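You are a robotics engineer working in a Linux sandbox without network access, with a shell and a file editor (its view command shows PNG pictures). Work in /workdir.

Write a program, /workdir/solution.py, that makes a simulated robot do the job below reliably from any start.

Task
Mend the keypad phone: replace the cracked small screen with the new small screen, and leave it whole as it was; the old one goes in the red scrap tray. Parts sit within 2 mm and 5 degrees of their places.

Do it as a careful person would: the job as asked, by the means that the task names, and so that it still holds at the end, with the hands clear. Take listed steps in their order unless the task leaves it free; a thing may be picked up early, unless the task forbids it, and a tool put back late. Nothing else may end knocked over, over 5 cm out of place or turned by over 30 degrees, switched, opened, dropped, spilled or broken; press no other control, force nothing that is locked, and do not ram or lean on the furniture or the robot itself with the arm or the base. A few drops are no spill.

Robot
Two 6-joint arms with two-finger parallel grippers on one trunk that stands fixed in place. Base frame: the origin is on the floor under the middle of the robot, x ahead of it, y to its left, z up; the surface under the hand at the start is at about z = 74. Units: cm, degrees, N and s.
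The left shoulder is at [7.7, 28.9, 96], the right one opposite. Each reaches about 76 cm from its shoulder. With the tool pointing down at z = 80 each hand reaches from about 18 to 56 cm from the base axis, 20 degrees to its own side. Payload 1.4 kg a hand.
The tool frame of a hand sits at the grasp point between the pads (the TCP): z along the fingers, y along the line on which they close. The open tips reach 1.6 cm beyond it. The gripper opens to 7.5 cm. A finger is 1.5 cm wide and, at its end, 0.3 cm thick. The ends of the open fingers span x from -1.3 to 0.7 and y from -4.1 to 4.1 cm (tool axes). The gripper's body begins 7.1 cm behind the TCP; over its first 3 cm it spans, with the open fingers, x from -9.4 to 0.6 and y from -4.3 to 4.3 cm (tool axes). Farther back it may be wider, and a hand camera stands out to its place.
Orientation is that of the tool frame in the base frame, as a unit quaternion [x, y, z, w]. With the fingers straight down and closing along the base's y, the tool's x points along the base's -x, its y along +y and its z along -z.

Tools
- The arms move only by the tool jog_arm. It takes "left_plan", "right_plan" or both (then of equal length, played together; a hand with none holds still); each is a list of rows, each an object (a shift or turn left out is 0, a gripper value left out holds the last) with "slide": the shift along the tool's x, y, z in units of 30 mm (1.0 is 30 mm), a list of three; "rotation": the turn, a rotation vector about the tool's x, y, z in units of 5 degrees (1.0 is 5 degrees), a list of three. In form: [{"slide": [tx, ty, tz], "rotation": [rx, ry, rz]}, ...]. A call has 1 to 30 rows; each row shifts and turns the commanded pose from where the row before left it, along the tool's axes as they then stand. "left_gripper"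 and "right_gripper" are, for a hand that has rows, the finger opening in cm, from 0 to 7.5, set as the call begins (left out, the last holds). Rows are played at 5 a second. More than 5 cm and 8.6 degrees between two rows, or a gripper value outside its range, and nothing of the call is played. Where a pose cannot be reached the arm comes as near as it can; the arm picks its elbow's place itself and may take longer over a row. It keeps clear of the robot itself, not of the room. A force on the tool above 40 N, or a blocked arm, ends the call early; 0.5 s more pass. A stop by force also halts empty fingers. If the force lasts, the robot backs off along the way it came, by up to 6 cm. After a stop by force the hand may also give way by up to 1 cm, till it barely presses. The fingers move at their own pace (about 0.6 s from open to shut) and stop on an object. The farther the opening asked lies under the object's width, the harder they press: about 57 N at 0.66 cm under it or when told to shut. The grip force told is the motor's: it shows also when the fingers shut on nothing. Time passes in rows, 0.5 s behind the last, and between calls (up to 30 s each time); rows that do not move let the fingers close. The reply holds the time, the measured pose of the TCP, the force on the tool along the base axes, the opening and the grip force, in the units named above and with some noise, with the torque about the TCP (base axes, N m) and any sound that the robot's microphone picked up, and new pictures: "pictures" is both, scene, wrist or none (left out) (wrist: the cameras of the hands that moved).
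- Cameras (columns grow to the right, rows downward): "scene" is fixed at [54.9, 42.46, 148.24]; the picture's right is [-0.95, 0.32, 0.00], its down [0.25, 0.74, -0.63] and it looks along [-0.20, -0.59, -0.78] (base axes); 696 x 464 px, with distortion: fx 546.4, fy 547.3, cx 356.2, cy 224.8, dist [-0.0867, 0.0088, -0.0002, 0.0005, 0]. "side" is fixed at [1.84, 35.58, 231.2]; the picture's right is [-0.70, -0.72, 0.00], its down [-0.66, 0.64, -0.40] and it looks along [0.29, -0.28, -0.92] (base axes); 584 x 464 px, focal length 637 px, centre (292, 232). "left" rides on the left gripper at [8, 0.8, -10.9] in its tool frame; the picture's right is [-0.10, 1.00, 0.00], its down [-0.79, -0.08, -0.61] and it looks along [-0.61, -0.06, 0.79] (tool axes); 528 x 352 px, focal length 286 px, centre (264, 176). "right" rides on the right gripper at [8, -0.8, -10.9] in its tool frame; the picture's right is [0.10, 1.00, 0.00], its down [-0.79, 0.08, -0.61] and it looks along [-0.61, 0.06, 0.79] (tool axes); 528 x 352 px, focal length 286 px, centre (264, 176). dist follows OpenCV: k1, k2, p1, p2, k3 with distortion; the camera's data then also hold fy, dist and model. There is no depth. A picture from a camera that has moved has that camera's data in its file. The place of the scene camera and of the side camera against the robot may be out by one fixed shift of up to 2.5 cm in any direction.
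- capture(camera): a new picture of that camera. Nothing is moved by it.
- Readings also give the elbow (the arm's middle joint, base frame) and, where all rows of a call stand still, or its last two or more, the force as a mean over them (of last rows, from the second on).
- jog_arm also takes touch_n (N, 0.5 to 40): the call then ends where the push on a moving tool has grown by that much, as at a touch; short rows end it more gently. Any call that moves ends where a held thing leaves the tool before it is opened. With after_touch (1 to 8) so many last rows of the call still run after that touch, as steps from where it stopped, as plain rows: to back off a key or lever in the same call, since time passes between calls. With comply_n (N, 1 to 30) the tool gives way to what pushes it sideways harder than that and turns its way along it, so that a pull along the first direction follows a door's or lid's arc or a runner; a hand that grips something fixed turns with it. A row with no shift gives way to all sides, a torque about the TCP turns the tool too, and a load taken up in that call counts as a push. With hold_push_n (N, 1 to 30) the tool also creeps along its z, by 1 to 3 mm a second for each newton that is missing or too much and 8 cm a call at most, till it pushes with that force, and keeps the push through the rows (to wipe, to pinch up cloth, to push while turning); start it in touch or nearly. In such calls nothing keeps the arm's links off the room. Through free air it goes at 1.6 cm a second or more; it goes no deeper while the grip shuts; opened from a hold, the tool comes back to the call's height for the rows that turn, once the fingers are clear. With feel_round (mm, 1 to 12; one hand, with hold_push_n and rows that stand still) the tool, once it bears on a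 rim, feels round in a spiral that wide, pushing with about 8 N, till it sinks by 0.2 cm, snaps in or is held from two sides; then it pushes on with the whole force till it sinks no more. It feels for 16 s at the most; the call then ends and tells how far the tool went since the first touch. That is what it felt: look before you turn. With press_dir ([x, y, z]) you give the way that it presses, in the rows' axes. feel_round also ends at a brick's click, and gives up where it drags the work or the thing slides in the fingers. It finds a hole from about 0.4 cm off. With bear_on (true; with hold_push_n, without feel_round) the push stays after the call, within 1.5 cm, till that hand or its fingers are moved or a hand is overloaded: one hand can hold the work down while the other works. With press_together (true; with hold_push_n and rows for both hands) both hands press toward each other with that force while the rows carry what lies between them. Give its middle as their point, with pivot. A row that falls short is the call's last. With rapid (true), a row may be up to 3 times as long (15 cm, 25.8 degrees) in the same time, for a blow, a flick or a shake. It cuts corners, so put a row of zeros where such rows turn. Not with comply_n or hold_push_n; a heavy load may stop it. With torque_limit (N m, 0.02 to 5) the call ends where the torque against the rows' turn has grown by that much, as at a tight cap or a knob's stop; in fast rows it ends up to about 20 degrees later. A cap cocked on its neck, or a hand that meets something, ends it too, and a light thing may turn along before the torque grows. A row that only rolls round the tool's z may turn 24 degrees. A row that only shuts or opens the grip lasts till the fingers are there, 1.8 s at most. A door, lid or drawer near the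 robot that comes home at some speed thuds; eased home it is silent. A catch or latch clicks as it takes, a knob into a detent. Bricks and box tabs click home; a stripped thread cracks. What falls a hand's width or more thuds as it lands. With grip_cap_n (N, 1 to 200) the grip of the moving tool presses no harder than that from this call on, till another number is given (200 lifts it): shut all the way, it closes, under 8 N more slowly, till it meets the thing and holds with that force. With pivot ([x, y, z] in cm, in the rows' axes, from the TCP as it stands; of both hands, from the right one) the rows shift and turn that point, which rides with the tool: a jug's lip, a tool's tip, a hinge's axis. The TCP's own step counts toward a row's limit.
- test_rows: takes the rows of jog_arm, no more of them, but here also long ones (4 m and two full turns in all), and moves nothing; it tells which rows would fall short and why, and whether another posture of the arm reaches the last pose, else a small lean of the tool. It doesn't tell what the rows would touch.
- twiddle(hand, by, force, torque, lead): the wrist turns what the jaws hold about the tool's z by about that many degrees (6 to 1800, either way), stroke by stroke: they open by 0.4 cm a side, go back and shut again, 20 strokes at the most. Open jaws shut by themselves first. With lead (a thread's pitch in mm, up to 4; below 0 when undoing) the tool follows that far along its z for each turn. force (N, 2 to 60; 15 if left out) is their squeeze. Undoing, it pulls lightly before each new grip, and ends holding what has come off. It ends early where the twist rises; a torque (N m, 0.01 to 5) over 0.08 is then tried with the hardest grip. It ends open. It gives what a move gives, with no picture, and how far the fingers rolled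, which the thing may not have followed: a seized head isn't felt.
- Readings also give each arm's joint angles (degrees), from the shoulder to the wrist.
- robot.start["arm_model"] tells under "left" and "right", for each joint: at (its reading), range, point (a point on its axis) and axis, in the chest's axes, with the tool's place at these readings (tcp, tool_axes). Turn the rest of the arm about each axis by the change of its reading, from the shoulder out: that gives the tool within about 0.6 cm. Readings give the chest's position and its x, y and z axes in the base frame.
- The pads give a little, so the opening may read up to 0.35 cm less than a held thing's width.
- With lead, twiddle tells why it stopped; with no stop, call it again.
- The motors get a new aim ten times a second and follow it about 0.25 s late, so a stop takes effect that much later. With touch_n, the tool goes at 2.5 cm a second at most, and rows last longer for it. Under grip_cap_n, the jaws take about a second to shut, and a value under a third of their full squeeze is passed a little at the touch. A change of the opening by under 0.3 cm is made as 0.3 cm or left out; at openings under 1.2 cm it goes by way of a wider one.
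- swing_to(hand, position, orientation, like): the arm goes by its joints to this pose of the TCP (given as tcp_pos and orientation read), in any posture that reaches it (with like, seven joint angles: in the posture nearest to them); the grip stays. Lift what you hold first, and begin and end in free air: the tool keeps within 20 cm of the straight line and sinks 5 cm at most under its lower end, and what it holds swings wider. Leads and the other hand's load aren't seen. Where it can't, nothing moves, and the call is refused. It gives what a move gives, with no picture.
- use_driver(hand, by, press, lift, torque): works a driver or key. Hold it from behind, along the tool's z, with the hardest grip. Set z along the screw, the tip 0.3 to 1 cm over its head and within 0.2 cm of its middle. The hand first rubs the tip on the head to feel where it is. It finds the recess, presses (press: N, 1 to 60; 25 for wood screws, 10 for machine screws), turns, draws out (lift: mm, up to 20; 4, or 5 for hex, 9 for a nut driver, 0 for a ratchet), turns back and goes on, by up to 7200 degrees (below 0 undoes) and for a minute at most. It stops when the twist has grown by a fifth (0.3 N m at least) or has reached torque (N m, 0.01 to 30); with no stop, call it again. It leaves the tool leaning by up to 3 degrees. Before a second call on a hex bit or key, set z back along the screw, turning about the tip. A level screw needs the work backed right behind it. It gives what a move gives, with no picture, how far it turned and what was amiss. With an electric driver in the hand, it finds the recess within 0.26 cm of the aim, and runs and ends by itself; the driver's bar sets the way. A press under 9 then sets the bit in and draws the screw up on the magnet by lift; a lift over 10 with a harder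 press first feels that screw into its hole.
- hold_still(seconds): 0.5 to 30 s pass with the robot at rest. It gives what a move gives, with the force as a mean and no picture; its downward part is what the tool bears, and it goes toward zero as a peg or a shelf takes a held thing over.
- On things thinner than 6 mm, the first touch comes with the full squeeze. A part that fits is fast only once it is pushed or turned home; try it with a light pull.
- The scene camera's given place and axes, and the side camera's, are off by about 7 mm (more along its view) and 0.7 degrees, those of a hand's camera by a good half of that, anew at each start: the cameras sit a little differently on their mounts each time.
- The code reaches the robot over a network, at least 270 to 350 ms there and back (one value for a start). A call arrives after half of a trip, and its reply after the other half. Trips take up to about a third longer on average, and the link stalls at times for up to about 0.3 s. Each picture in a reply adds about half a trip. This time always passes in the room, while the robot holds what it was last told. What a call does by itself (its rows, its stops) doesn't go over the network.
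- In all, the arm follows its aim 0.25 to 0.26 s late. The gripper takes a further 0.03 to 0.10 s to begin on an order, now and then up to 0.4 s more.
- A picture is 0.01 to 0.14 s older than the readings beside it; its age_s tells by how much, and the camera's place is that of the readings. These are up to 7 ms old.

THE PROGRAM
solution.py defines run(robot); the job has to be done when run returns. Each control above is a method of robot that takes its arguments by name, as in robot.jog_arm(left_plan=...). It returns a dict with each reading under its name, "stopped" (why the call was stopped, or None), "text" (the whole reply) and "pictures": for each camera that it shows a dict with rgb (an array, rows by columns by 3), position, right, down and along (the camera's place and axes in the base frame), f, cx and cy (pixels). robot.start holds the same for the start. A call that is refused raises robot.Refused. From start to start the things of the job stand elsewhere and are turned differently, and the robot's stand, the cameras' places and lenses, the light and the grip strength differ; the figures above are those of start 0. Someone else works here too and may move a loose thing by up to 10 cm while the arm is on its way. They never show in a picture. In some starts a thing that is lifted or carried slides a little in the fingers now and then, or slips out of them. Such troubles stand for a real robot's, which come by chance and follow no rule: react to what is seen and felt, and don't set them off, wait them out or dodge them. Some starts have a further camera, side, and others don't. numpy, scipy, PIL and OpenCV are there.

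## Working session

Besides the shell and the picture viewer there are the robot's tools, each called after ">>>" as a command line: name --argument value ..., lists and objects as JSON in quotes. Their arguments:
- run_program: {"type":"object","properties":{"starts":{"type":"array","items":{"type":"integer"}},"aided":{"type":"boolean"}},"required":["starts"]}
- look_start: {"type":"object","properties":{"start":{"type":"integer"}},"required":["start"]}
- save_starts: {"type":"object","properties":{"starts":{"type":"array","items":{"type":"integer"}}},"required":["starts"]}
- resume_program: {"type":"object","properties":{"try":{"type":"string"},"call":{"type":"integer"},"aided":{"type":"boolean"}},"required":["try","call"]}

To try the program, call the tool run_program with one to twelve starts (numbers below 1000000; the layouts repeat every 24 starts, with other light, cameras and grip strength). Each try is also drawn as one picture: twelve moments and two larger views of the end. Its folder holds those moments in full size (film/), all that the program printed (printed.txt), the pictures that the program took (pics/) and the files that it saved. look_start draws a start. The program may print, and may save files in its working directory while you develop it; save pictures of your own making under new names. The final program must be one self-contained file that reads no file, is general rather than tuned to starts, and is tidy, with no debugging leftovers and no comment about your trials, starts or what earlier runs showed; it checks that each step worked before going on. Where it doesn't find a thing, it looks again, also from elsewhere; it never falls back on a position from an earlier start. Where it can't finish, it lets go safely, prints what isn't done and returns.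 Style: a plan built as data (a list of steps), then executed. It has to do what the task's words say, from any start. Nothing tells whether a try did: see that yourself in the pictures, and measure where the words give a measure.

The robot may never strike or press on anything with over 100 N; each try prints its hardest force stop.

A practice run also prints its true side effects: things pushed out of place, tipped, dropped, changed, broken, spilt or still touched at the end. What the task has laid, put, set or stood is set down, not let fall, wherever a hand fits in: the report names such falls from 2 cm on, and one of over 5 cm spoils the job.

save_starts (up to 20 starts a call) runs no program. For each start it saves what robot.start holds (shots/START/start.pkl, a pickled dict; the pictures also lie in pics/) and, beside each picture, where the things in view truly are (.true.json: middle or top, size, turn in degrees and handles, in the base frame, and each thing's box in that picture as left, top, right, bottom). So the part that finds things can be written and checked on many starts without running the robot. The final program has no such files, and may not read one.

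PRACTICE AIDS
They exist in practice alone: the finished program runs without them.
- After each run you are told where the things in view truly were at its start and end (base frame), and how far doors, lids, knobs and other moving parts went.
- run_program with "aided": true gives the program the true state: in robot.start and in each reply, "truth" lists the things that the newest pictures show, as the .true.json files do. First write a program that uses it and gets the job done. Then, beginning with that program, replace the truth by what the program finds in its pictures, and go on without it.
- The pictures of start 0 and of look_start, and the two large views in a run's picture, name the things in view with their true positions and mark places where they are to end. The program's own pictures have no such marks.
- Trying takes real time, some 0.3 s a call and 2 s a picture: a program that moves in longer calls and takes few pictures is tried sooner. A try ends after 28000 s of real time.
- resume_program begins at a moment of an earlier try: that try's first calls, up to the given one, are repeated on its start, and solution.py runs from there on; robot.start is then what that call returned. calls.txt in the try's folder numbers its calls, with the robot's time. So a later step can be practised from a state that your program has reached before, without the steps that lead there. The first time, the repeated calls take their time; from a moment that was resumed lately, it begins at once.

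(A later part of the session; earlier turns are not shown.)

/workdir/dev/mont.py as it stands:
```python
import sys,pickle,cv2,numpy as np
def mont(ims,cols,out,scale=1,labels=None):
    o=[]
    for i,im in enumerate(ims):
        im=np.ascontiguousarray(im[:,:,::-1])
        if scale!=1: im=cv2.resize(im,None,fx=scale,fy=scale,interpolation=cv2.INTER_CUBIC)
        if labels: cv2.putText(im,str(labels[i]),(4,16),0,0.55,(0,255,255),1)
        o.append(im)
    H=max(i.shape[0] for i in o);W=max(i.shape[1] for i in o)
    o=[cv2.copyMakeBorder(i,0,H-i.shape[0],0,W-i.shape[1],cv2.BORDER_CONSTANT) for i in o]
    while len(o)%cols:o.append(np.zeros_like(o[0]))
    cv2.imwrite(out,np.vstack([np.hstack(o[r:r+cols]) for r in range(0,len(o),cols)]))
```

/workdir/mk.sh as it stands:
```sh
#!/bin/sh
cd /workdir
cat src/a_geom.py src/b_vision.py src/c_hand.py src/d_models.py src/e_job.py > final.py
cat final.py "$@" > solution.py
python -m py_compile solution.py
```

>>> run_program --starts '[248,249,250,251,252,253,254,255,256,257,258,259]'

```text
start 248: the program ran to its end; ended at 361 s after 237 calls; force stops 0; side effects: none; picture: runs/050_start248/film.png
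truly, at the start (base frame, cm): new small screen middle [49.8, 17.9, 75.3], turned -69.0 degrees; keypad middle [48.4, -6.0, 77.4], turned -90.0 degrees; keypad phone body middle [51.0, -6.0, 76.3], turned -90.0 degrees; blue phone cover middle [51.0, -6.0, 77.0], turned -90.0 degrees; cracked small screen middle [53.6, -6.0, 76.8], turned -90.0 degrees; red scrap tray top [52.2, -25.2, 74.4], turned -119.0 degrees; red scrap tray middle [52.2, -25.2, 74.5], turned -119.0 degrees; blue parts tray middle [49.8, 17.9, 74.5], turned -69.0 degrees; phone clamp middle [51.0, -6.0, 75.2], turned -90.0 degrees
truly, at the end (base frame, cm): new small screen middle [53.6, -6.0, 76.8], turned -90.0 degrees; steel carrier middle [51.0, -6.0, 76.9], turned -90.0 degrees; keypad middle [48.4, -6.0, 77.4], turned -90.0 degrees; keypad phone body middle [51.0, -6.0, 76.3], turned -90.0 degrees; blue phone cover middle [51.0, -6.0, 77.0], turned -90.0 degrees; cracked small screen middle [52.2, -25.2, 74.6], turned -86.0 degrees; red scrap tray top [52.2, -25.2, 74.4], turned -119.0 degrees; red scrap tray middle [52.2, -25.2, 74.5], turned -119.0 degrees; blue parts tray middle [49.8, 17.9, 74.5], turned -69.0 degrees; phone clamp middle [51.0, -6.0, 75.2], turned -90.0 degrees
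put the cover back: the cover is not where it was
The phone is mended.

start 249: the program ran to its end; ended at 355 s after 224 calls; force stops 0; side effects: none; picture: runs/050_start249/film.png
truly, at the start (base frame, cm): new small screen middle [49.4, 22.6, 75.3], turned -69.0 degrees; steel carrier middle [51.0, 4.0, 76.9], turned -90.0 degrees; keypad middle [48.4, 4.0, 77.4], turned -90.0 degrees; keypad phone body middle [51.0, 4.0, 76.3], turned -90.0 degrees; blue phone cover middle [51.0, 4.0, 77.0], turned -90.0 degrees; cracked small screen middle [53.6, 4.0, 76.8], turned -90.0 degrees; red scrap tray top [44.8, -17.0, 74.4], turned -57.0 degrees; red scrap tray middle [44.8, -17.0, 74.5], turned -57.0 degrees; phone clamp middle [51.0, 4.0, 75.2], turned -90.0 degrees; blue parts tray middle [49.4, 22.6, 74.5], turned -69.0 degrees
truly, at the end (base frame, cm): new small screen middle [53.6, 4.0, 76.8], turned -90.0 degrees; steel carrier middle [51.0, 4.0, 76.9], turned -90.0 degrees; keypad middle [48.4, 4.0, 77.4], turned -90.0 degrees; keypad phone body middle [51.0, 4.0, 76.3], turned -90.0 degrees; blue phone cover middle [51.0, 4.0, 77.0], turned -90.0 degrees; cracked small screen middle [45.8, -16.8, 74.6], turned -72.0 degrees; red scrap tray top [44.9, -16.9, 74.4], turned -57.0 degrees; red scrap tray middle [44.9, -16.9, 74.5], turned -57.0 degrees; blue parts tray middle [49.4, 22.6, 74.5], turned -69.0 degrees; phone clamp middle [51.0, 4.0, 75.2], turned -90.0 degrees
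The phone is mended.

start 250: the program ran to its end; ended at 314 s after 203 calls; force stops 0; side effects: none; picture: runs/050_start250/film.png
truly, at the start (base frame, cm): new small screen middle [53.6, 24.8, 75.3], turned -110.0 degrees; steel carrier middle [51.0, 9.0, 76.9], turned -90.0 degrees; keypad middle [48.4, 9.0, 77.4], turned -90.0 degrees; keypad phone body middle [51.0, 9.0, 76.3], turned -90.0 degrees; blue phone cover middle [51.0, 9.0, 77.0], turned -90.0 degrees; cracked small screen middle [53.6, 9.0, 76.8], turned -90.0 degrees; red scrap tray top [52.7, -14.4, 74.4], turned -61.0 degrees; phone clamp middle [51.0, 9.0, 75.2], turned -90.0 degrees; blue parts tray middle [53.6, 24.8, 74.5], turned -110.0 degrees; red scrap tray middle [52.7, -14.4, 74.5], turned -61.0 degrees
truly, at the end (base frame, cm): new small screen middle [53.6, 9.0, 76.8], turned -90.0 degrees; steel carrier middle [51.0, 9.0, 76.9], turned -90.0 degrees; keypad middle [48.4, 9.0, 77.4], turned -90.0 degrees; keypad phone body middle [51.0, 9.0, 76.3], turned -90.0 degrees; blue phone cover middle [51.0, 9.0, 77.0], turned -90.0 degrees; cracked small screen middle [52.7, -14.5, 74.6], turned -72.0 degrees; red scrap tray top [52.7, -14.4, 74.4], turned -61.0 degrees; blue parts tray middle [53.6, 24.8, 74.5], turned -110.0 degrees; red scrap tray middle [52.7, -14.4, 74.5], turned -61.0 degrees; phone clamp middle [51.0, 9.0, 75.2], turned -90.0 degrees
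The phone is mended.

start 251: the program ran to its end; ended at 327 s after 226 calls; force stops 0; side effects: none; picture: runs/050_start251/film.png
truly, at the start (base frame, cm): new small screen middle [56.6, 14.2, 75.3], turned -106.0 degrees; steel carrier middle [51.0, -6.0, 76.9], turned -90.0 degrees; keypad middle [48.4, -6.0, 77.4], turned -90.0 degrees; keypad phone body middle [51.0, -6.0, 76.3], turned -90.0 degrees; blue phone cover middle [51.0, -6.0, 77.0], turned -90.0 degrees; cracked small screen middle [53.6, -6.0, 76.8], turned -90.0 degrees; red scrap tray top [45.7, -20.4, 74.4], turned -83.0 degrees; red scrap tray middle [45.7, -20.4, 74.5], turned -83.0 degrees; blue parts tray middle [56.6, 14.2, 74.5], turned -106.0 degrees; phone clamp middle [51.0, -6.0, 75.2], turned -90.0 degrees
truly, at the end (base frame, cm): new small screen middle [53.6, -6.0, 76.8], turned -90.0 degrees; steel carrier middle [51.0, -6.0, 76.9], turned -90.0 degrees; keypad middle [48.4, -6.0, 77.4], turned -90.0 degrees; keypad phone body middle [51.0, -6.0, 76.3], turned -90.0 degrees; blue phone cover middle [51.0, -6.0, 77.0], turned -90.0 degrees; cracked small screen middle [45.9, -20.4, 74.6], turned -77.0 degrees; red scrap tray top [45.7, -20.4, 74.4], turned -83.0 degrees; red scrap tray middle [45.7, -20.4, 74.5], turned -83.0 degrees; phone clamp middle [51.0, -6.0, 75.2], turned -90.0 degrees; blue parts tray middle [56.6, 14.2, 74.5], turned -106.0 degrees
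The phone is mended.

start 252: the program ran to its end; ended at 277 s after 182 calls; force stops 0; side effects: none; picture: runs/050_start252/film.png
truly, at the start (base frame, cm): new small screen middle [49.9, 27.5, 75.3], turned -94.0 degrees; steel carrier middle [51.0, 14.0, 76.9], turned -90.0 degrees; keypad middle [48.4, 14.0, 77.4], turned -90.0 degrees; keypad phone body middle [51.0, 14.0, 76.3], turned -90.0 degrees; blue phone cover middle [51.0, 14.0, 77.0], turned -90.0 degrees; cracked small screen middle [53.6, 14.0, 76.8], turned -90.0 degrees; red scrap tray top [45.8, -1.9, 74.4], turned -120.0 degrees; blue parts tray middle [49.9, 27.5, 74.5], turned -94.0 degrees; red scrap tray middle [45.8, -1.9, 74.5], turned -120.0 degrees; phone clamp middle [51.0, 14.0, 75.2], turned -90.0 degrees
truly, at the end (base frame, cm): new small screen middle [53.6, 14.0, 76.8], turned -90.0 degrees; steel carrier middle [51.0, 14.0, 76.9], turned -90.0 degrees; keypad middle [48.4, 14.0, 77.4], turned -90.0 degrees; keypad phone body middle [51.0, 14.0, 76.3], turned -90.0 degrees; blue phone cover middle [51.0, 14.0, 77.0], turned -90.0 degrees; cracked small screen middle [45.8, -2.0, 74.6], turned -131.0 degrees; red scrap tray top [45.8, -1.9, 74.4], turned -120.0 degrees; blue parts tray middle [49.9, 27.5, 74.5], turned -94.0 degrees; phone clamp middle [51.0, 14.0, 75.2], turned -90.0 degrees; red scrap tray middle [45.8, -1.9, 74.5], turned -120.0 degrees
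The phone is mended.

start 253: the program ran to its end; ended at 319 s after 224 calls; force stops 0; side effects: none; picture: runs/050_start253/film.png
truly, at the start (base frame, cm): new small screen middle [51.3, 19.2, 75.3], turned -65.0 degrees; steel carrier middle [51.0, -6.0, 76.9], turned -90.0 degrees; keypad middle [48.4, -6.0, 77.4], turned -90.0 degrees; keypad phone body middle [51.0, -6.0, 76.3], turned -90.0 degrees; blue phone cover middle [51.0, -6.0, 77.0], turned -90.0 degrees; cracked small screen middle [53.6, -6.0, 76.8], turned -90.0 degrees; red scrap tray top [49.8, -26.9, 74.4], turned -109.0 degrees; red scrap tray middle [49.8, -26.9, 74.5], turned -109.0 degrees; phone clamp middle [51.0, -6.0, 75.2], turned -90.0 degrees; blue parts tray middle [51.3, 19.2, 74.5], turned -65.0 degrees; keypad phone leaflet middle [75.4, -3.4, 87.3], turned -101.0 degrees
truly, at the end (base frame, cm): new small screen middle [53.6, -6.0, 76.8], turned -90.0 degrees; steel carrier middle [51.0, -6.0, 76.9], turned -90.0 degrees; keypad middle [48.4, -6.0, 77.4], turned -90.0 degrees; keypad phone body middle [51.0, -6.0, 76.3], turned -90.0 degrees; blue phone cover middle [51.0, -6.0, 77.0], turned -90.0 degrees; cracked small screen middle [49.8, -26.9, 74.6], turned -87.0 degrees; red scrap tray top [49.8, -26.9, 74.4], turned -109.0 degrees; red scrap tray middle [49.8, -26.9, 74.5], turned -109.0 degrees; blue parts tray middle [51.3, 19.2, 74.5], turned -65.0 degrees; phone clamp middle [51.0, -6.0, 75.2], turned -90.0 degrees
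The phone is mended.

start 254: the program ran to its end; ended at 442 s after 290 calls; force stops 0; side effects: none; picture: runs/050_start254/film.png
truly, at the start (base frame, cm): new small screen middle [47.6, 28.7, 75.3], turned -79.0 degrees; steel carrier middle [51.0, 4.0, 76.9], turned -90.0 degrees; keypad middle [48.4, 4.0, 77.4], turned -90.0 degrees; keypad phone body middle [51.0, 4.0, 76.3], turned -90.0 degrees; blue phone cover middle [51.0, 4.0, 77.0], turned -90.0 degrees; cracked small screen middle [53.6, 4.0, 76.8], turned -90.0 degrees; red scrap tray top [52.4, -13.2, 74.4], turned -82.0 degrees; red scrap tray middle [52.4, -13.2, 74.5], turned -82.0 degrees; phone clamp middle [51.0, 4.0, 75.2], turned -90.0 degrees; blue parts tray middle [47.6, 28.7, 74.5], turned -79.0 degrees
truly, at the end (base frame, cm): new small screen middle [53.6, 4.0, 76.8], turned -90.0 degrees; steel carrier middle [51.0, 4.0, 76.9], turned -90.0 degrees; keypad middle [48.4, 4.0, 77.4], turned -90.0 degrees; keypad phone body middle [51.0, 4.0, 76.3], turned -90.0 degrees; blue phone cover middle [51.0, 4.0, 77.0], turned -90.0 degrees; cracked small screen middle [52.5, -13.3, 74.6], turned -73.0 degrees; red scrap tray top [52.4, -13.2, 74.4], turned -82.0 degrees; blue parts tray middle [47.6, 28.7, 74.5], turned -79.0 degrees; red scrap tray middle [52.4, -13.2, 74.5], turned -82.0 degrees; phone clamp middle [51.0, 4.0, 75.2], turned -90.0 degrees
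put the cover back: the phone is not where it was
put the cover back: the cover is not where it was
put the cover back: the phone is not where it was
The phone is mended.

start 255: the program ran to its end; ended at 326 s after 213 calls; force stops 0; side effects: none; picture: runs/050_start255/film.png
truly, at the start (base frame, cm): new small screen middle [50.4, 33.0, 75.3], turned -94.0 degrees; steel carrier middle [56.0, 14.0, 76.9], turned -90.0 degrees; keypad middle [53.4, 14.0, 77.4], turned -90.0 degrees; keypad phone body middle [56.0, 14.0, 76.3], turned -90.0 degrees; blue phone cover middle [56.0, 14.0, 77.0], turned -90.0 degrees; cracked small screen middle [58.6, 14.0, 76.8], turned -90.0 degrees; red scrap tray top [51.2, -8.2, 74.4], turned -73.0 degrees; blue parts tray middle [50.4, 33.0, 74.5], turned -94.0 degrees; red scrap tray middle [51.2, -8.2, 74.5], turned -73.0 degrees; phone clamp middle [56.0, 14.0, 75.2], turned -90.0 degrees
truly, at the end (base frame, cm): new small screen middle [58.6, 14.1, 76.8], turned -90.0 degrees; steel carrier middle [56.0, 14.0, 76.9], turned -90.0 degrees; keypad middle [53.4, 14.0, 77.4], turned -90.0 degrees; keypad phone body middle [56.0, 14.0, 76.3], turned -90.0 degrees; blue phone cover middle [56.0, 14.0, 77.0], turned -90.0 degrees; cracked small screen middle [51.2, -8.1, 74.6], turned -67.0 degrees; red scrap tray top [51.2, -8.2, 74.4], turned -73.0 degrees; blue parts tray middle [50.4, 33.0, 74.5], turned -94.0 degrees; red scrap tray middle [51.2, -8.2, 74.5], turned -73.0 degrees; phone clamp middle [56.0, 14.0, 75.2], turned -90.0 degrees
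The phone is mended.

start 256: the program ran to its end; ended at 403 s after 283 calls; force stops 0; side effects: none; picture: runs/050_start256/film.png
truly, at the start (base frame, cm): new small screen middle [56.2, 22.9, 75.3], turned -76.0 degrees; steel carrier middle [51.0, 4.0, 76.9], turned -90.0 degrees; keypad middle [48.4, 4.0, 77.4], turned -90.0 degrees; keypad phone body middle [51.0, 4.0, 76.3], turned -90.0 degrees; blue phone cover middle [51.0, 4.0, 77.0], turned -90.0 degrees; cracked small screen middle [53.6, 4.0, 76.8], turned -90.0 degrees; red scrap tray top [48.7, -13.9, 74.4], turned -79.0 degrees; red scrap tray middle [48.7, -13.9, 74.5], turned -79.0 degrees; blue parts tray middle [56.2, 22.9, 74.5], turned -76.0 degrees; phone clamp middle [51.0, 4.0, 75.2], turned -90.0 degrees
truly, at the end (base frame, cm): new small screen middle [53.6, 4.0, 76.8], turned -90.0 degrees; steel carrier middle [51.0, 4.0, 76.9], turned -90.0 degrees; keypad middle [48.4, 4.0, 77.4], turned -90.0 degrees; keypad phone body middle [51.0, 4.0, 76.3], turned -90.0 degrees; blue phone cover middle [51.0, 4.0, 77.0], turned -90.0 degrees; cracked small screen middle [48.8, -14.0, 74.6], turned -69.0 degrees; red scrap tray top [48.7, -13.9, 74.4], turned -79.0 degrees; red scrap tray middle [48.7, -13.9, 74.5], turned -79.0 degrees; blue parts tray middle [56.2, 22.9, 74.5], turned -76.0 degrees; phone clamp middle [51.0, 4.0, 75.2], turned -90.0 degrees
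put the cracked screen in the scrap tray: the cracked screen is not where it was
The phone is mended.

start 257: the program ran to its end; ended at 283 s after 188 calls; force stops 0; side effects: none; picture: runs/050_start257/film.png
truly, at the start (base frame, cm): new small screen middle [47.0, 26.3, 75.3], turned -124.0 degrees; steel carrier middle [51.0, 9.0, 76.9], turned -90.0 degrees; keypad middle [48.4, 9.0, 77.4], turned -90.0 degrees; keypad phone body middle [51.0, 9.0, 76.3], turned -90.0 degrees; blue phone cover middle [51.0, 9.0, 77.0], turned -90.0 degrees; cracked small screen middle [53.6, 9.0, 76.8], turned -90.0 degrees; red scrap tray top [46.9, -6.9, 74.4], turned -67.0 degrees; red scrap tray middle [46.9, -6.9, 74.5], turned -67.0 degrees; blue parts tray middle [47.0, 26.3, 74.5], turned -124.0 degrees; phone clamp middle [51.0, 9.0, 75.2], turned -90.0 degrees
truly, at the end (base frame, cm): new small screen middle [53.6, 9.0, 76.8], turned -90.0 degrees; steel carrier middle [51.0, 9.0, 76.9], turned -90.0 degrees; keypad middle [48.4, 9.0, 77.4], turned -90.0 degrees; keypad phone body middle [51.0, 9.0, 76.3], turned -90.0 degrees; blue phone cover middle [51.0, 9.0, 77.0], turned -90.0 degrees; cracked small screen middle [47.0, -7.0, 74.6], turned -135.0 degrees; red scrap tray top [46.9, -6.9, 74.4], turned -67.0 degrees; blue parts tray middle [47.0, 26.3, 74.5], turned -124.0 degrees; red scrap tray middle [46.9, -6.9, 74.5], turned -67.0 degrees; phone clamp middle [51.0, 9.0, 75.2], turned -90.0 degrees
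The phone is mended.

start 258: the program ran to its end; ended at 311 s after 223 calls; force stops 0; side effects: none; picture: runs/050_start258/film.png
truly, at the start (base frame, cm): new small screen middle [47.8, 19.2, 75.3], turned -91.0 degrees; steel carrier middle [51.0, -6.0, 76.9], turned -90.0 degrees; keypad middle [48.4, -6.0, 77.4], turned -90.0 degrees; keypad phone body middle [51.0, -6.0, 76.3], turned -90.0 degrees; blue phone cover middle [51.0, -6.0, 77.0], turned -90.0 degrees; cracked small screen middle [53.6, -6.0, 76.8], turned -90.0 degrees; red scrap tray top [46.3, -24.1, 74.4], turned -92.0 degrees; blue parts tray middle [47.8, 19.2, 74.5], turned -91.0 degrees; red scrap tray middle [46.3, -24.1, 74.5], turned -92.0 degrees; phone clamp middle [51.0, -6.0, 75.2], turned -90.0 degrees
truly, at the end (base frame, cm): new small screen middle [53.6, -6.0, 76.8], turned -90.0 degrees; steel carrier middle [51.0, -6.0, 76.9], turned -90.0 degrees; keypad middle [48.4, -6.0, 77.4], turned -90.0 degrees; keypad phone body middle [51.0, -6.0, 76.3], turned -90.0 degrees; blue phone cover middle [51.0, -6.0, 77.0], turned -90.0 degrees; cracked small screen middle [46.6, -24.2, 74.6], turned -82.0 degrees; red scrap tray top [46.3, -24.1, 74.4], turned -92.0 degrees; red scrap tray middle [46.3, -24.1, 74.5], turned -92.0 degrees; blue parts tray middle [47.8, 19.2, 74.5], turned -91.0 degrees; phone clamp middle [51.0, -6.0, 75.2], turned -90.0 degrees
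The phone is mended.

start 259: the program ran to its end; ended at 340 s after 219 calls; force stops 0; side effects: none; picture: runs/050_start259/film.png
truly, at the start (base frame, cm): new small screen middle [44.9, 39.1, 75.3], turned -118.0 degrees; keypad middle [48.4, 14.0, 77.4], turned -90.0 degrees; keypad phone body middle [51.0, 14.0, 76.3], turned -90.0 degrees; blue phone cover middle [51.0, 14.0, 77.0], turned -90.0 degrees; cracked small screen middle [53.6, 14.0, 76.8], turned -90.0 degrees; red scrap tray top [54.5, -3.9, 74.4], turned -82.0 degrees; blue parts tray middle [44.9, 39.1, 74.5], turned -118.0 degrees; phone clamp middle [51.0, 14.0, 75.2], turned -90.0 degrees; red scrap tray middle [54.5, -3.9, 74.5], turned -82.0 degrees
truly, at the end (base frame, cm): new small screen middle [53.6, 14.0, 76.8], turned -90.0 degrees; steel carrier middle [51.0, 14.0, 76.9], turned -90.0 degrees; keypad middle [48.4, 14.0, 77.4], turned -90.0 degrees; keypad phone body middle [51.0, 14.0, 76.3], turned -90.0 degrees; blue phone cover middle [51.0, 14.0, 77.0], turned -90.0 degrees; cracked small screen middle [54.7, -3.9, 74.6], turned -65.0 degrees; red scrap tray top [54.5, -3.9, 74.4], turned -82.0 degrees; blue parts tray middle [44.9, 39.1, 74.5], turned -118.0 degrees; phone clamp middle [51.0, 14.0, 75.2], turned -90.0 degrees; red scrap tray middle [54.5, -3.9, 74.5], turned -82.0 degrees
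The phone is mended.
```

View /workdir/runs/050_start254/film.png

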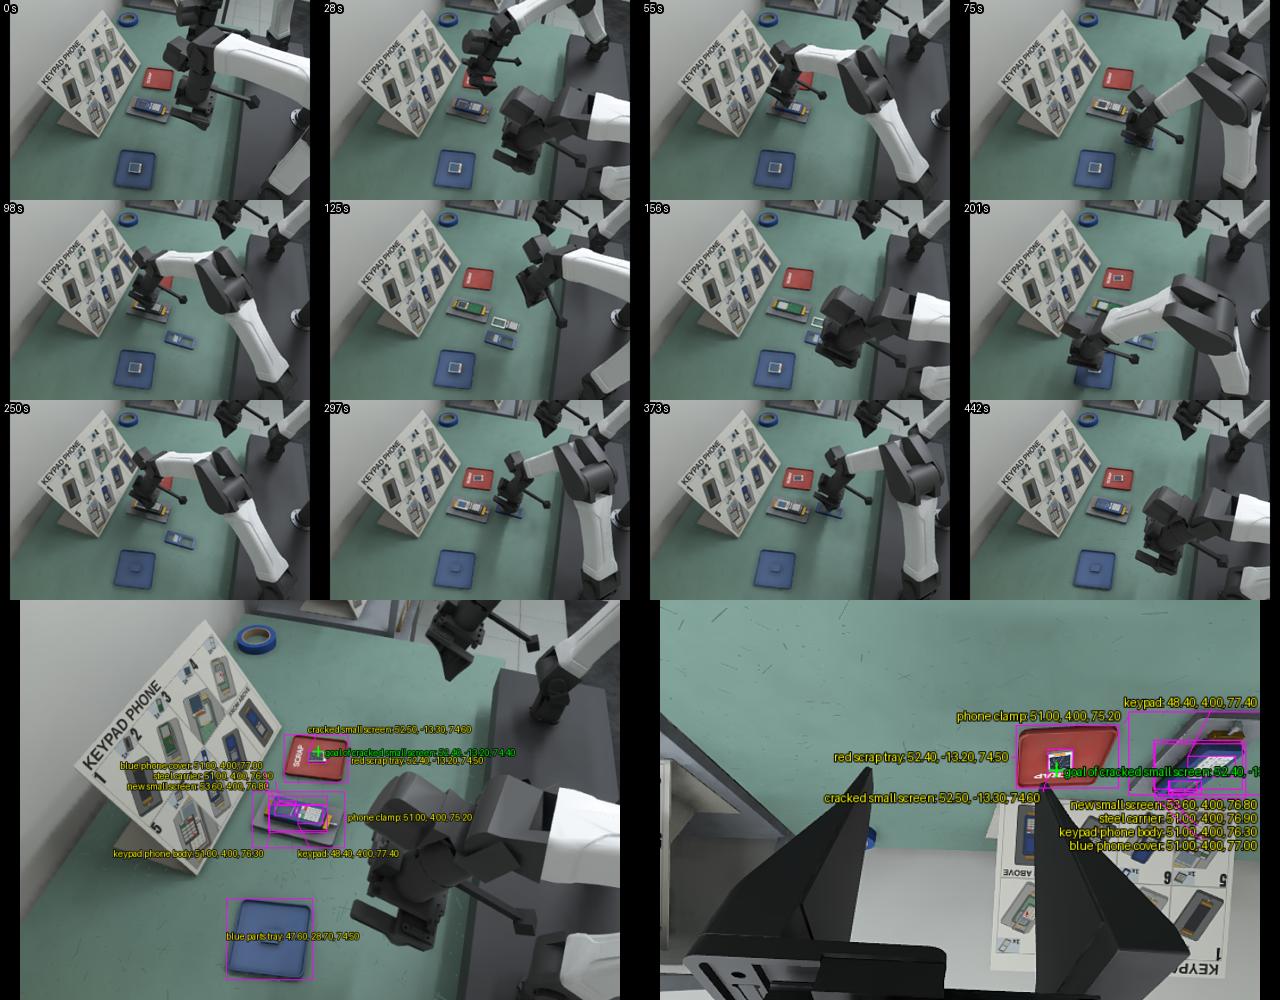

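```bash
cd /workdir; ls runs/050_start254 | head; ls runs/050_start254/pics | grep png | tail -70 | tr '\n' ' '; sed -n '150,290p' runs/050_start254/calls.txt | cut -c1-150; cat dev/pm.py
```

```text
calls.txt
film
film.png
pics
printed.txt
solution.py
149_right.png 153_left.png 155_left.png 157_left.png 160_left.png 163_left.png 165_left.png 167_left.png 169_left.png 175_left.png 177_left.png 179_left.png 181_left.png 184_left.png 187_left.png 189_left.png 191_left.png 194_left.png 196_left.png 198_left.png 200_left.png 205_left.png 208_left.png 210_left.png 212_left.png 215_left.png 217_left.png 220_left.png 222_left.png 225_left.png 227_left.png 233_left.png 235_left.png 237_left.png 239_left.png 241_left.png 244_left.png 246_left.png 248_left.png 250_left.png 253_left.png 256_left.png 258_left.png 260_left.png 262_left.png 266_left.png 268_left.png 273_left.png 275_left.png 277_left.png 280_left.png 282_left.png 284_left.png 287_left.png 289_left.png 291_left.png 293_left.png 296_left.png 298_left.png 300_left.png 302_left.png 307_left.png 310_left.png 312_left.png 315_left.png 320_left.png 323_right.png 325_right.png 327_right.png 330_right.png 150 233.7 s capture
151 235.5 s jog_arm
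152 235.9 s capture
153 237.3 s jog_arm
154 237.6 s capture
155 240.2 s jog_arm
156 241.9 s jog_arm
157 242.2 s capture
158 245.2 s jog_arm
159 245.6 s capture
160 248.0 s jog_arm
161 248.3 s capture
162 250.0 s jog_arm
163 250.3 s capture
164 251.6 s jog_arm
165 251.9 s capture
166 253.1 s jog_arm
167 253.4 s capture
168 255.7 s jog_arm
169 256.0 s capture
170 257.2 s jog_arm
171 258.9 s jog_arm
172 260.1 s jog_arm
173 261.6 s jog_arm
174 261.9 s capture
175 265.6 s jog_arm
176 265.9 s capture
177 267.9 s jog_arm
178 268.3 s capture
179 269.9 s jog_arm
180 270.3 s capture
181 272.9 s jog_arm
182 274.7 s jog_arm
183 275.1 s capture
184 278.3 s jog_arm
185 278.6 s capture
186 281.1 s jog_arm
187 281.4 s capture
188 283.2 s jog_arm
189 283.6 s capture
190 285.7 s jog_arm
191 289.0 s jog_arm
192 289.3 s capture
193 292.1 s jog_arm
194 292.4 s capture
195 293.6 s jog_arm
196 295.3 s jog_arm
197 296.6 s jog_arm
198 298.2 s jog_arm
199 298.6 s capture
200 301.4 s jog_arm
201 301.7 s capture
202 303.2 s jog_arm
203 303.6 s capture
204 307.1 s jog_arm
205 307.4 s capture
206 310.9 s jog_arm
207 311.2 s capture
208 315.5 s jog_arm
209 315.8 s capture
210 323.3 s jog_arm
211 323.6 s capture
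212 329.7 s jog_arm
213 330.0 s capture
214 331.9 s jog_arm
215 332.2 s capture
216 334.1 s jog_arm
217 334.4 s capture
218 337.0 s jog_arm
219 338.9 s jog_arm
220 339.2 s capture
221 342.8 s jog_arm
222 343.2 s capture
223 346.1 s jog_arm
224 346.5 s capture
225 348.3 s jog_arm
226 348.7 s capture
227 350.9 s jog_arm
228 354.2 s jog_arm
229 354.5 s capture
230 357.5 s jog_arm
231 357.8 s capture
232 359.1 s jog_arm
233 360.7 s jog_arm
234 361.9 s jog_arm
235 363.6 s jog_arm
236 363.9 s capture
237 366.7 s jog_arm
238 367.1 s capture
239 368.6 s jog_arm
240 368.9 s capture
241 372.6 s jog_arm
242 372.9 s capture
243 374.7 s jog_arm
244 375.1 s capture
245 376.9 s jog_arm
246 377.3 s capture
247 379.9 s jog_arm
248 381.7 s jog_arm
249 382.1 s capture
250 385.5 s jog_arm
251 385.9 s capture
252 388.3 s jog_arm
253 388.7 s capture
254 390.6 s jog_arm
255 390.9 s capture
256 392.2 s jog_arm
257 392.5 s capture
258 393.8 s jog_arm
259 394.1 s capture
260 395.4 s jog_arm
261 395.7 s capture
262 398.3 s jog_arm
263 398.6 s capture
264 399.9 s jog_arm
265 401.6 s jog_arm
266 402.8 s jog_arm
267 404.4 s jog_arm
268 404.8 s capture
269 406.4 s jog_arm
270 408.7 s jog_arm
271 409.0 s capture
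272 411.1 s jog_arm
273 411.4 s capture
274 412.9 s jog_arm
275 413.2 s capture
276 415.3 s jog_arm
277 417.1 s jog_arm
278 418.4 s jog_arm
279 420.2 s jog_arm
280 420.6 s capture
281 425.4 s jog_arm
282 428.7 s jog_arm
283 429.0 s capture
284 430.6 s jog_arm
285 430.9 s capture
286 432.6 s jog_arm
287 433.0 s capture
288 435.9 s jog_arm
289 436.2 s capture
290 441.6 s jog_arm
import sys,glob,cv2,numpy as np
run=sys.argv[1];ks=sys.argv[2].split(',');y0,y1,x0,x1=map(int,sys.argv[3].split(','));sc=float(sys.argv[4])
ims=[]
for k in ks:
    f=[f for f in glob.glob(f'runs/{run}/pics/{int(k):03d}_*.png') if 'left' in f or 'right' in f][0]
    im=cv2.resize(cv2.imread(f)[y0:y1,x0:x1],None,fx=sc,fy=sc,interpolation=cv2.INTER_CUBIC);cv2.putText(im,k,(4,16),0,.6,(0,255,255),1);ims.append(im)
n=max(1,1900//ims[0].shape[1]);ims+=[ims[0]*0]*(-len(ims)%n)
cv2.imwrite('pics/a.png',np.vstack([np.hstack(ims[i:i+n]) for i in range(0,len(ims),n)]))
```

```bash
cd /workdir; python dev/pm.py 050_start254 205,208,212,215,217,220,222,225,227,233,235,237,241,244,246,248,250,253,258,260,262,266,287,289 0,352,0,528 0.75
```

```text
(no output)
```

View /workdir/pics/a.png

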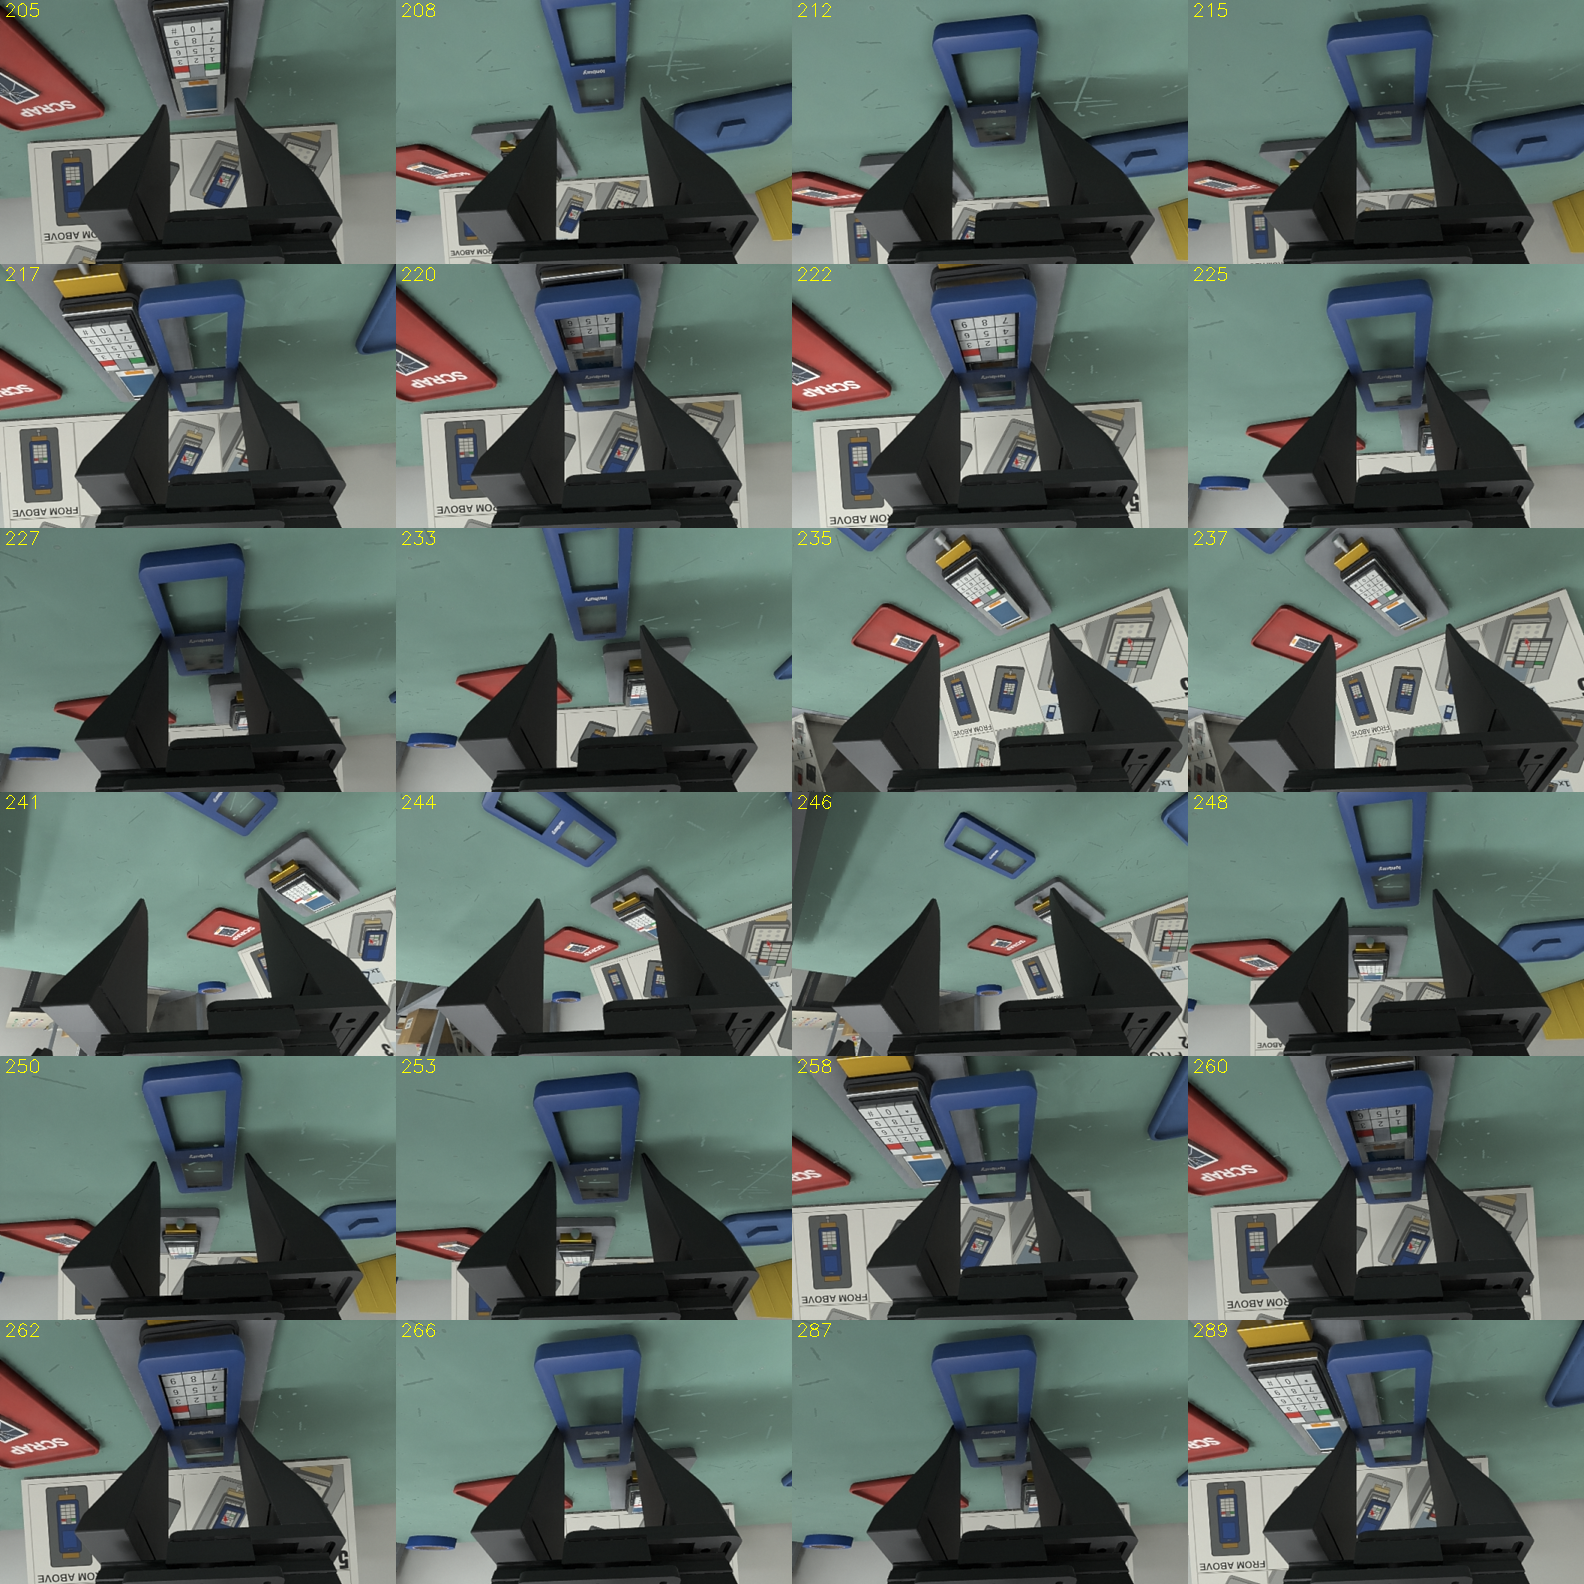

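```bash
cd /workdir; cp solution.py final_v050.py; cp -r src src_v050; ./mk.sh dev/spy.py; cat dev/fits.py
```

```text
import sys,pickle
sys.path.insert(0,'dev')
from mont import mont
for f in ('a_geom','b_vision','c_hand','d_models'): exec(open(f'src/{f}.py').read())
def load(run):
    L=pickle.load(open(f'runs/{run}/log.pkl','rb'))
    for l in L:
        for p in l['r'].get('pictures',{}).values():
            if p['rgb'].ndim<3: p['rgb']=cv2.imdecode(p['rgb'],1)
    return L
def base_models(): return {'phone':clamp_model(),'scrap tray':tray_model(),'cracked screen':screen_model(CRACKED_GLASS),'new screen':screen_model(GOOD_GLASS),'carrier':carrier_model(),'cover':cover_model(),'keypad':keypad_model()}
BASE=base_models()
def model_of(made,base=BASE):
    m=Model()
    for n,at,e in made: m.add(base[n],at,e)
    return m
def view_at(L,k):
    l=L[k-1];side=l['kw']['camera'];v=View(l['r']['pictures'][side]);st=l['st'][side]
    for s in (-1,1):
        c=(np.array(FINGER+[(-3.0,0.1,-7.0),(0.5,4.5,-7.0),(0.5,3.2,-5.2)])+[0,st['width']/2,0])*[1,s,1]
        cv2.fillPoly(v.masked,[v.pixels(apply(inv(st['mount']),c)).round().astype(np.int32)],1)
    v.masked[int(v.pixels(apply(inv(st['mount']),np.array([0.5,0,-5.5])))[1]):]=1
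    v.masked=cv2.dilate(v.masked,np.ones((7,7),np.uint8))
    return v
def draw(v,fits,k=3):
    im=cv2.resize(np.clip(v.rgb,0,255).astype(np.uint8),None,fx=k,fy=k,interpolation=cv2.INTER_CUBIC)
    for f in fits:
        m=model_of(f['made']);others=[(model_of(a),T) for a,T in f['others']]
        i,P,px,n=v.edges(m,f['T'],others)
        if len(i)==0: continue
        d,ok=v.offsets(m,i,px,n,2)
        for u,dd,o in zip(px,d,ok):
            p=(u+.5)*k-.5
            cv2.circle(im,tuple((p*8).astype(int)),10,(255,0,255) if not o else (0,255,0) if abs(dd)<.8 else (255,0,0),-1,cv2.LINE_AA,3)
    return im
if __name__=='__main__':
    ims,lab=[],[]
    y0,y1,x0,x1=map(int,sys.argv[2].split(','))
    k=int(sys.argv[3]) if len(sys.argv)>3 else 3
    for item in sys.argv[1].split(','):
        run,c=item.split(':');L=load(run)
        for c in c.split('+'):
            c=int(c);v=view_at(L,c)
            fits=L[c-1]['fits']; last={}
            for f in fits: last[f['made'][0][0]]=f
            ims.append(draw(v,last.values(),k)[y0*k:y1*k,x0*k:x1*k]);lab.append('%s %d %s'%(run,c,np.round([f['share'] for f in fits],2)))
    mont(ims,max(1,2000//((x1-x0)*k)),'pics/a.png',1,lab)
```

>>> run_program --starts '[254]'

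```text
start 254: the program ran to its end; ended at 341 s after 231 calls; force stops 0; side effects: none; picture: runs/051_start254/film.png
truly, at the start (base frame, cm): new small screen middle [47.6, 28.7, 75.3], turned -79.0 degrees; steel carrier middle [51.0, 4.0, 76.9], turned -90.0 degrees; keypad middle [48.4, 4.0, 77.4], turned -90.0 degrees; keypad phone body middle [51.0, 4.0, 76.3], turned -90.0 degrees; blue phone cover middle [51.0, 4.0, 77.0], turned -90.0 degrees; cracked small screen middle [53.6, 4.0, 76.8], turned -90.0 degrees; red scrap tray top [52.4, -13.2, 74.4], turned -82.0 degrees; red scrap tray middle [52.4, -13.2, 74.5], turned -82.0 degrees; phone clamp middle [51.0, 4.0, 75.2], turned -90.0 degrees; blue parts tray middle [47.6, 28.7, 74.5], turned -79.0 degrees
truly, at the end (base frame, cm): new small screen middle [53.6, 4.0, 76.8], turned -90.0 degrees; steel carrier middle [51.0, 4.0, 76.9], turned -90.0 degrees; keypad middle [48.4, 4.0, 77.4], turned -90.0 degrees; keypad phone body middle [51.0, 4.0, 76.3], turned -90.0 degrees; blue phone cover middle [51.0, 4.0, 77.0], turned -90.0 degrees; cracked small screen middle [52.1, -12.9, 74.6], turned -73.0 degrees; red scrap tray top [52.5, -13.2, 74.4], turned -82.0 degrees; blue parts tray middle [47.6, 28.7, 74.5], turned -79.0 degrees; red scrap tray middle [52.5, -13.2, 74.5], turned -82.0 degrees; phone clamp middle [51.0, 4.0, 75.2], turned -90.0 degrees
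The phone is mended.
```

```bash
cd /workdir; grep -n "== insert left cover" -A 30 runs/051_start254/trace.txt | cut -c1-200; grep "see phone" runs/051_start254/trace.txt | awk '{print $1,$4}' | tr '\n' ';'
python - <<'E'
import glob,re,collections,numpy as np
# lowest phone fits with the cover held, over all logged runs of the late versions
rows=[]
for f in sorted(glob.glob('/workdir/runs/0[34]*/trace.txt')+glob.glob('/workdir/runs/05*/trace.txt')):
    for l in open(f):
        m=re.match(r'#(\d+) see phone ([\d.]+) .*?(cover|carrier|new screen|keypad) \[\s*(\S+)\s+(\S+)\s+(\S+)',l)
        if m and ' F ' in l: rows.append((m[3],float(m[2]),float(m[6]),f.split('/')[-2],m[1]))
for p in ('cover','carrier','new screen'):
    r=[x for x in rows if x[0]==p]
    for lo,hi in ((-1,.2),(.2,.9),(.9,3)):
        s=np.array([x[1] for x in r if lo<=x[2]<hi]); 
        if len(s): print(p,lo,hi,len(s),np.percentile(s,[0,1,5,25,50]).round(2))
print(sorted([x for x in rows if x[0]=='cover'],key=lambda x:x[1])[:25])
E
```

```text
155:#192 == insert left cover
156-#194 held cover 1.00  [ 0.02 -0.02  0.03 -0.26  0.2   0.46] w 4.69 
157-#194 see phone 0.92  at [52.2   4.74 74.01 -0.02 -0.03  1.77] cover [-1.21  5.23  1.79 -0.26 -0.13 -0.11] F [-1.7, 0.0, -0.7] 
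158-#196 held cover 0.99  [ 0.01 -0.02  0.03 -0.26  0.09  0.47] w 4.69 
159-#196 see phone 0.98  cover [-0.06  0.29  1.81 -0.52  0.27 -0.28] F [-0.6, 0.4, 0.2] 
160-#198 held cover 0.91  [ 0.01 -0.02  0.03 -0.23  0.05  0.48] w 4.69 
161-#198 see phone 0.99  cover [ 0.18 -0.02  0.64  0.1   0.06  0.21] F [-1.5, 1.4, -0.4] 
162-#200 held cover 0.99  [ 0.01 -0.01  0.03 -0.2  -0.06  0.47] w 4.69 
163-#200 see phone 0.94  cover [-0.05  0.11  0.37  0.14  0.09  0.11] F [3.3, -2.5, -1.1] 
164-#202 held cover 0.79  [ 0.01 -0.01  0.03 -0.2   0.02  0.49] w 4.69 
165-#202 see phone 1.00  cover [-0.03  0.05  0.54  0.11  0.14  0.14] F [-0.6, 0.7, 0.0] 
166-#204 held cover 1.00  [ 0.03 -0.02  0.02 -0.17 -0.05  0.48] w 4.69 
167-#204 see phone 1.00  cover [ 0.04 -0.01  0.1   0.05 -0.22 -0.21] F [-3.9, 1.7, 1.5] 
168-#209 see phone 0.99  
169-#209 see cover 1.00 tip [ 0.1  -0.11  3.51  0.6  -0.02 -0.54] seat [ 0.07 -0.01  0.07 -0.43 -0.01 -0.16] 
170-#209 == fit cover
171-#211 grip 0.0 33.0
172-#212 see phone 0.99  at [52.2   4.9  74.   -0.02 -0.04  2.03] 
173-#214 see phone 1.00  
174-#216 see phone 0.99  
175-#217    TEXT ['heard: snap'] [-2.6, 0.3, 17.1]
176-#221 see phone 1.00  
177-#221 see cover 1.00 tip [ 0.52  0.14  2.61  0.02 -0.16  0.06] seat [ 0.02  0.01 -0.04 -0.05 -0.03  0.01] 
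178-#221 == find scrap tray right
179-#224 spot right scrap tray [ 52.5 -13.   74.   12. ]
180-#226 spot right scrap tray [ 52.5 -13.   74.   12. ]
181-#226 see scrap tray 1.00  at [ 52.96 -13.06  74.    -0.     0.01  11.11] 
182-#226   framed 0.99
183-#226 identify scrap tray True need 0.8
184-#226 == find cracked screen right
185-#228 spot right cracked screen [ 53.  -12.5  74.   24. ]
#5 0.90;#16 0.90;#25 0.89;#29 1.00;#31 1.00;#33 1.00;#49 0.89;#51 0.90;#53 0.99;#69 0.98;#71 0.99;#73 1.00;#75 1.00;#132 0.99;#134 1.00;#136 1.00;#138 1.00;#140 1.00;#142 1.00;#144 1.00;#146 0.97;#148 1.00;#150 1.00;#152 1.00;#154 1.00;#159 1.00;#172 0.95;#174 1.00;#176 0.97;#178 0.95;#183 1.00;#194 0.92;#196 0.98;#198 0.99;#200 0.94;#202 1.00;#204 1.00;#209 0.99;#212 0.99;#214 1.00;#216 0.99;#221 1.00;cover -1 0.2 92 [0.56 0.7  0.78 0.94 0.97]
cover 0.2 0.9 268 [0.   0.21 0.89 0.94 0.97]
cover 0.9 3 190 [0.47 0.61 0.69 0.82 0.92]
carrier -1 0.2 126 [0.84 0.84 0.89 0.95 0.96]
carrier 0.2 0.9 314 [0.84 0.88 0.91 0.95 0.97]
carrier 0.9 3 190 [0.89 0.89 0.91 0.94 0.95]
new screen -1 0.2 182 [0.72 0.76 0.82 0.97 0.99]
new screen 0.2 0.9 335 [0.62 0.83 0.94 0.98 0.99]
new screen 0.9 3 147 [0.92 0.93 0.95 0.97 0.99]
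[('cover', 0.0, 0.76, '032_start150', '191'), ('cover', 0.0, 0.72, '033_start207', '176'), ('cover', 0.0, 0.84, '036_start231', '182'), ('cover', 0.31, 0.62, '047_start19', '240'), ('cover', 0.47, 1.77, '047_start19', '238'), ('cover', 0.5, 0.61, '048_start22', '225'), ('cover', 0.56, 0.11, '045_start10', '271'), ('cover', 0.57, 1.83, '043_start5', '250'), ('cover', 0.61, 1.84, '043_start2', '219'), ('cover', 0.67, 1.85, '043_start0', '219'), ('cover', 0.67, 1.69, '043_start1', '254'), ('cover', 0.67, 1.82, '043_start6', '264'), ('cover', 0.67, 1.61, '048_start22', '223'), ('cover', 0.68, 1.87, '043_start3', '215'), ('cover', 0.69, 1.7, '032_start105', '208'), ('cover', 0.69, 1.8, '032_start150', '189'), ('cover', 0.7, 1.79, '033_start206', '180'), ('cover', 0.71, 1.73, '032_start150', '187'), ('cover', 0.71, 0.09, '033_start204', '150'), ('cover', 0.71, 0.11, '037_start244', '186'), ('cover', 0.71, 1.45, '039_start239', '197'), ('cover', 0.71, 1.77, '048_start18', '227'), ('cover', 0.72, 1.7, '033_start201', '190'), ('cover', 0.72, 1.76, '033_start208', '178'), ('cover', 0.73, 1.84, '039_start217', '172')]
```

```bash
cd /workdir; for x in 032_start150:191 033_start207:176 036_start231:182 047_start19:240 048_start22:225 045_start10:271; do r=${x%:*}; c=${x#*:}; echo $x; grep -E "^#($((c-2))|$c) " runs/$r/trace.txt | cut -c1-170; done; python dev/fits.py 032_start150:191,033_start207:176,036_start231:182,047_start19:240,048_start22:225,051_start254:198+200+202 0,220,120,400 2
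```

```text
032_start150:191
#189 held cover 0.96  [-0.02 -0.01 -0.04 -0.07  0.07 -0.09] w 4.69 
#189 see phone 0.69  cover [ 0.06  0.15  1.8  -0.38  0.07  0.03] F [-1.6, 0.9, -0.2] 
#191 held cover 0.99  [-0.02 -0.01 -0.03 -0.1   0.06 -0.09] w 4.69 
#191 see phone 0.00  cover [-0.11  0.02  0.76 -0.02  0.06 -0.13] F [0.0, 0.5, 1.2] 
#191 !!TROUBLE the phone is not where it was
033_start207:176
#174 held cover 1.00  [-0.11 -0.03 -0.01 -0.21 -0.08  0.09] w 4.69 
#174 see phone 0.94  cover [ 0.08  0.22  1.9  -0.04 -0.3  -0.32] F [-1.8, 0.3, 0.8] 
#176 held cover 0.93  [-0.11 -0.03  0.   -0.22 -0.15  0.07] w 4.69 
#176 see phone 0.00  cover [-0.05 -0.04  0.72 -0.21 -0.12 -0.02] F [-1.0, 0.7, -0.2] 
#176 !!TROUBLE the phone is not where it was
036_start231:182
#180 held cover 0.95  [-0.   -0.01 -0.07 -0.37  0.04  0.02] w 4.68 
#180 see phone 0.94  cover [-0.02  0.32  1.87 -0.16  0.03 -0.06] F [1.6, -1.1, 0.6] 
#182 held cover 0.99  [-0.   -0.01 -0.05 -0.37 -0.17  0.07] w 4.68 
#182 see phone 0.00  cover [ 0.45  0.15  0.84 -0.44 -0.5   0.14] F [-0.4, 0.7, 0.1] 
047_start19:240
#238 held cover 0.97  [-0.09 -0.01  0.04 -0.32  0.3   0.15] w 4.69 true [51.1, 14.2, 78.8] 0.0 0
#238 see phone 0.47  cover [ 0.64  0.18  1.77 -0.3  -0.54 -0.09] F [-1.1, 1.2, 0.7] 
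#240 held cover 0.96  [-0.09 -0.01  0.03 -0.33  0.32  0.15] w 4.69 true [50.5, 14.0, 77.7] 0.0 1
#240 see phone 0.31  cover [-0.53 -0.05  0.62  0.07  0.64 -0.29] F [0.7, 0.0, 0.5] 
048_start22:225
#223 held cover 0.99  [ 0.05  0.    0.02 -0.02  0.21  0.06] w 4.68 true [51.0, -6.2, 78.6] 0.0 0
#223 see phone 0.67  cover [ 0.51 -0.19  1.61  0.26 -0.45  0.04] F [-2.4, -1.8, -1.0] 
#225 held cover 0.97  [ 0.04  0.    0.02 -0.03  0.25  0.05] w 4.68 true [50.6, -6.0, 77.7] 0.0 0
#225 see phone 0.50  cover [-0.37  0.05  0.61 -0.32  0.31  0.3 ] F [0.5, 0.7, 2.0] 
045_start10:271
#269 held cover 0.95  [-0.   -0.03  0.04 -0.36  0.65  0.2 ] w 4.68 true [51.0, 9.0, 77.8] 0.0 0
#269 see phone 0.98  cover [-0.03 -0.02  0.77 -0.03 -0.02 -0.03] F [-1.2, 1.5, -0.2] 
#271 held cover 0.98  [ 0.01 -0.03  0.03 -0.38  0.63  0.25] w 4.68 true [51.0, 9.0, 77.2] 0.0 0
#271 see phone 0.56  cover [ 0.02 -0.02  0.11  0.08 -0.    0.03] F [-0.4, 0.6, 6.8] 
```

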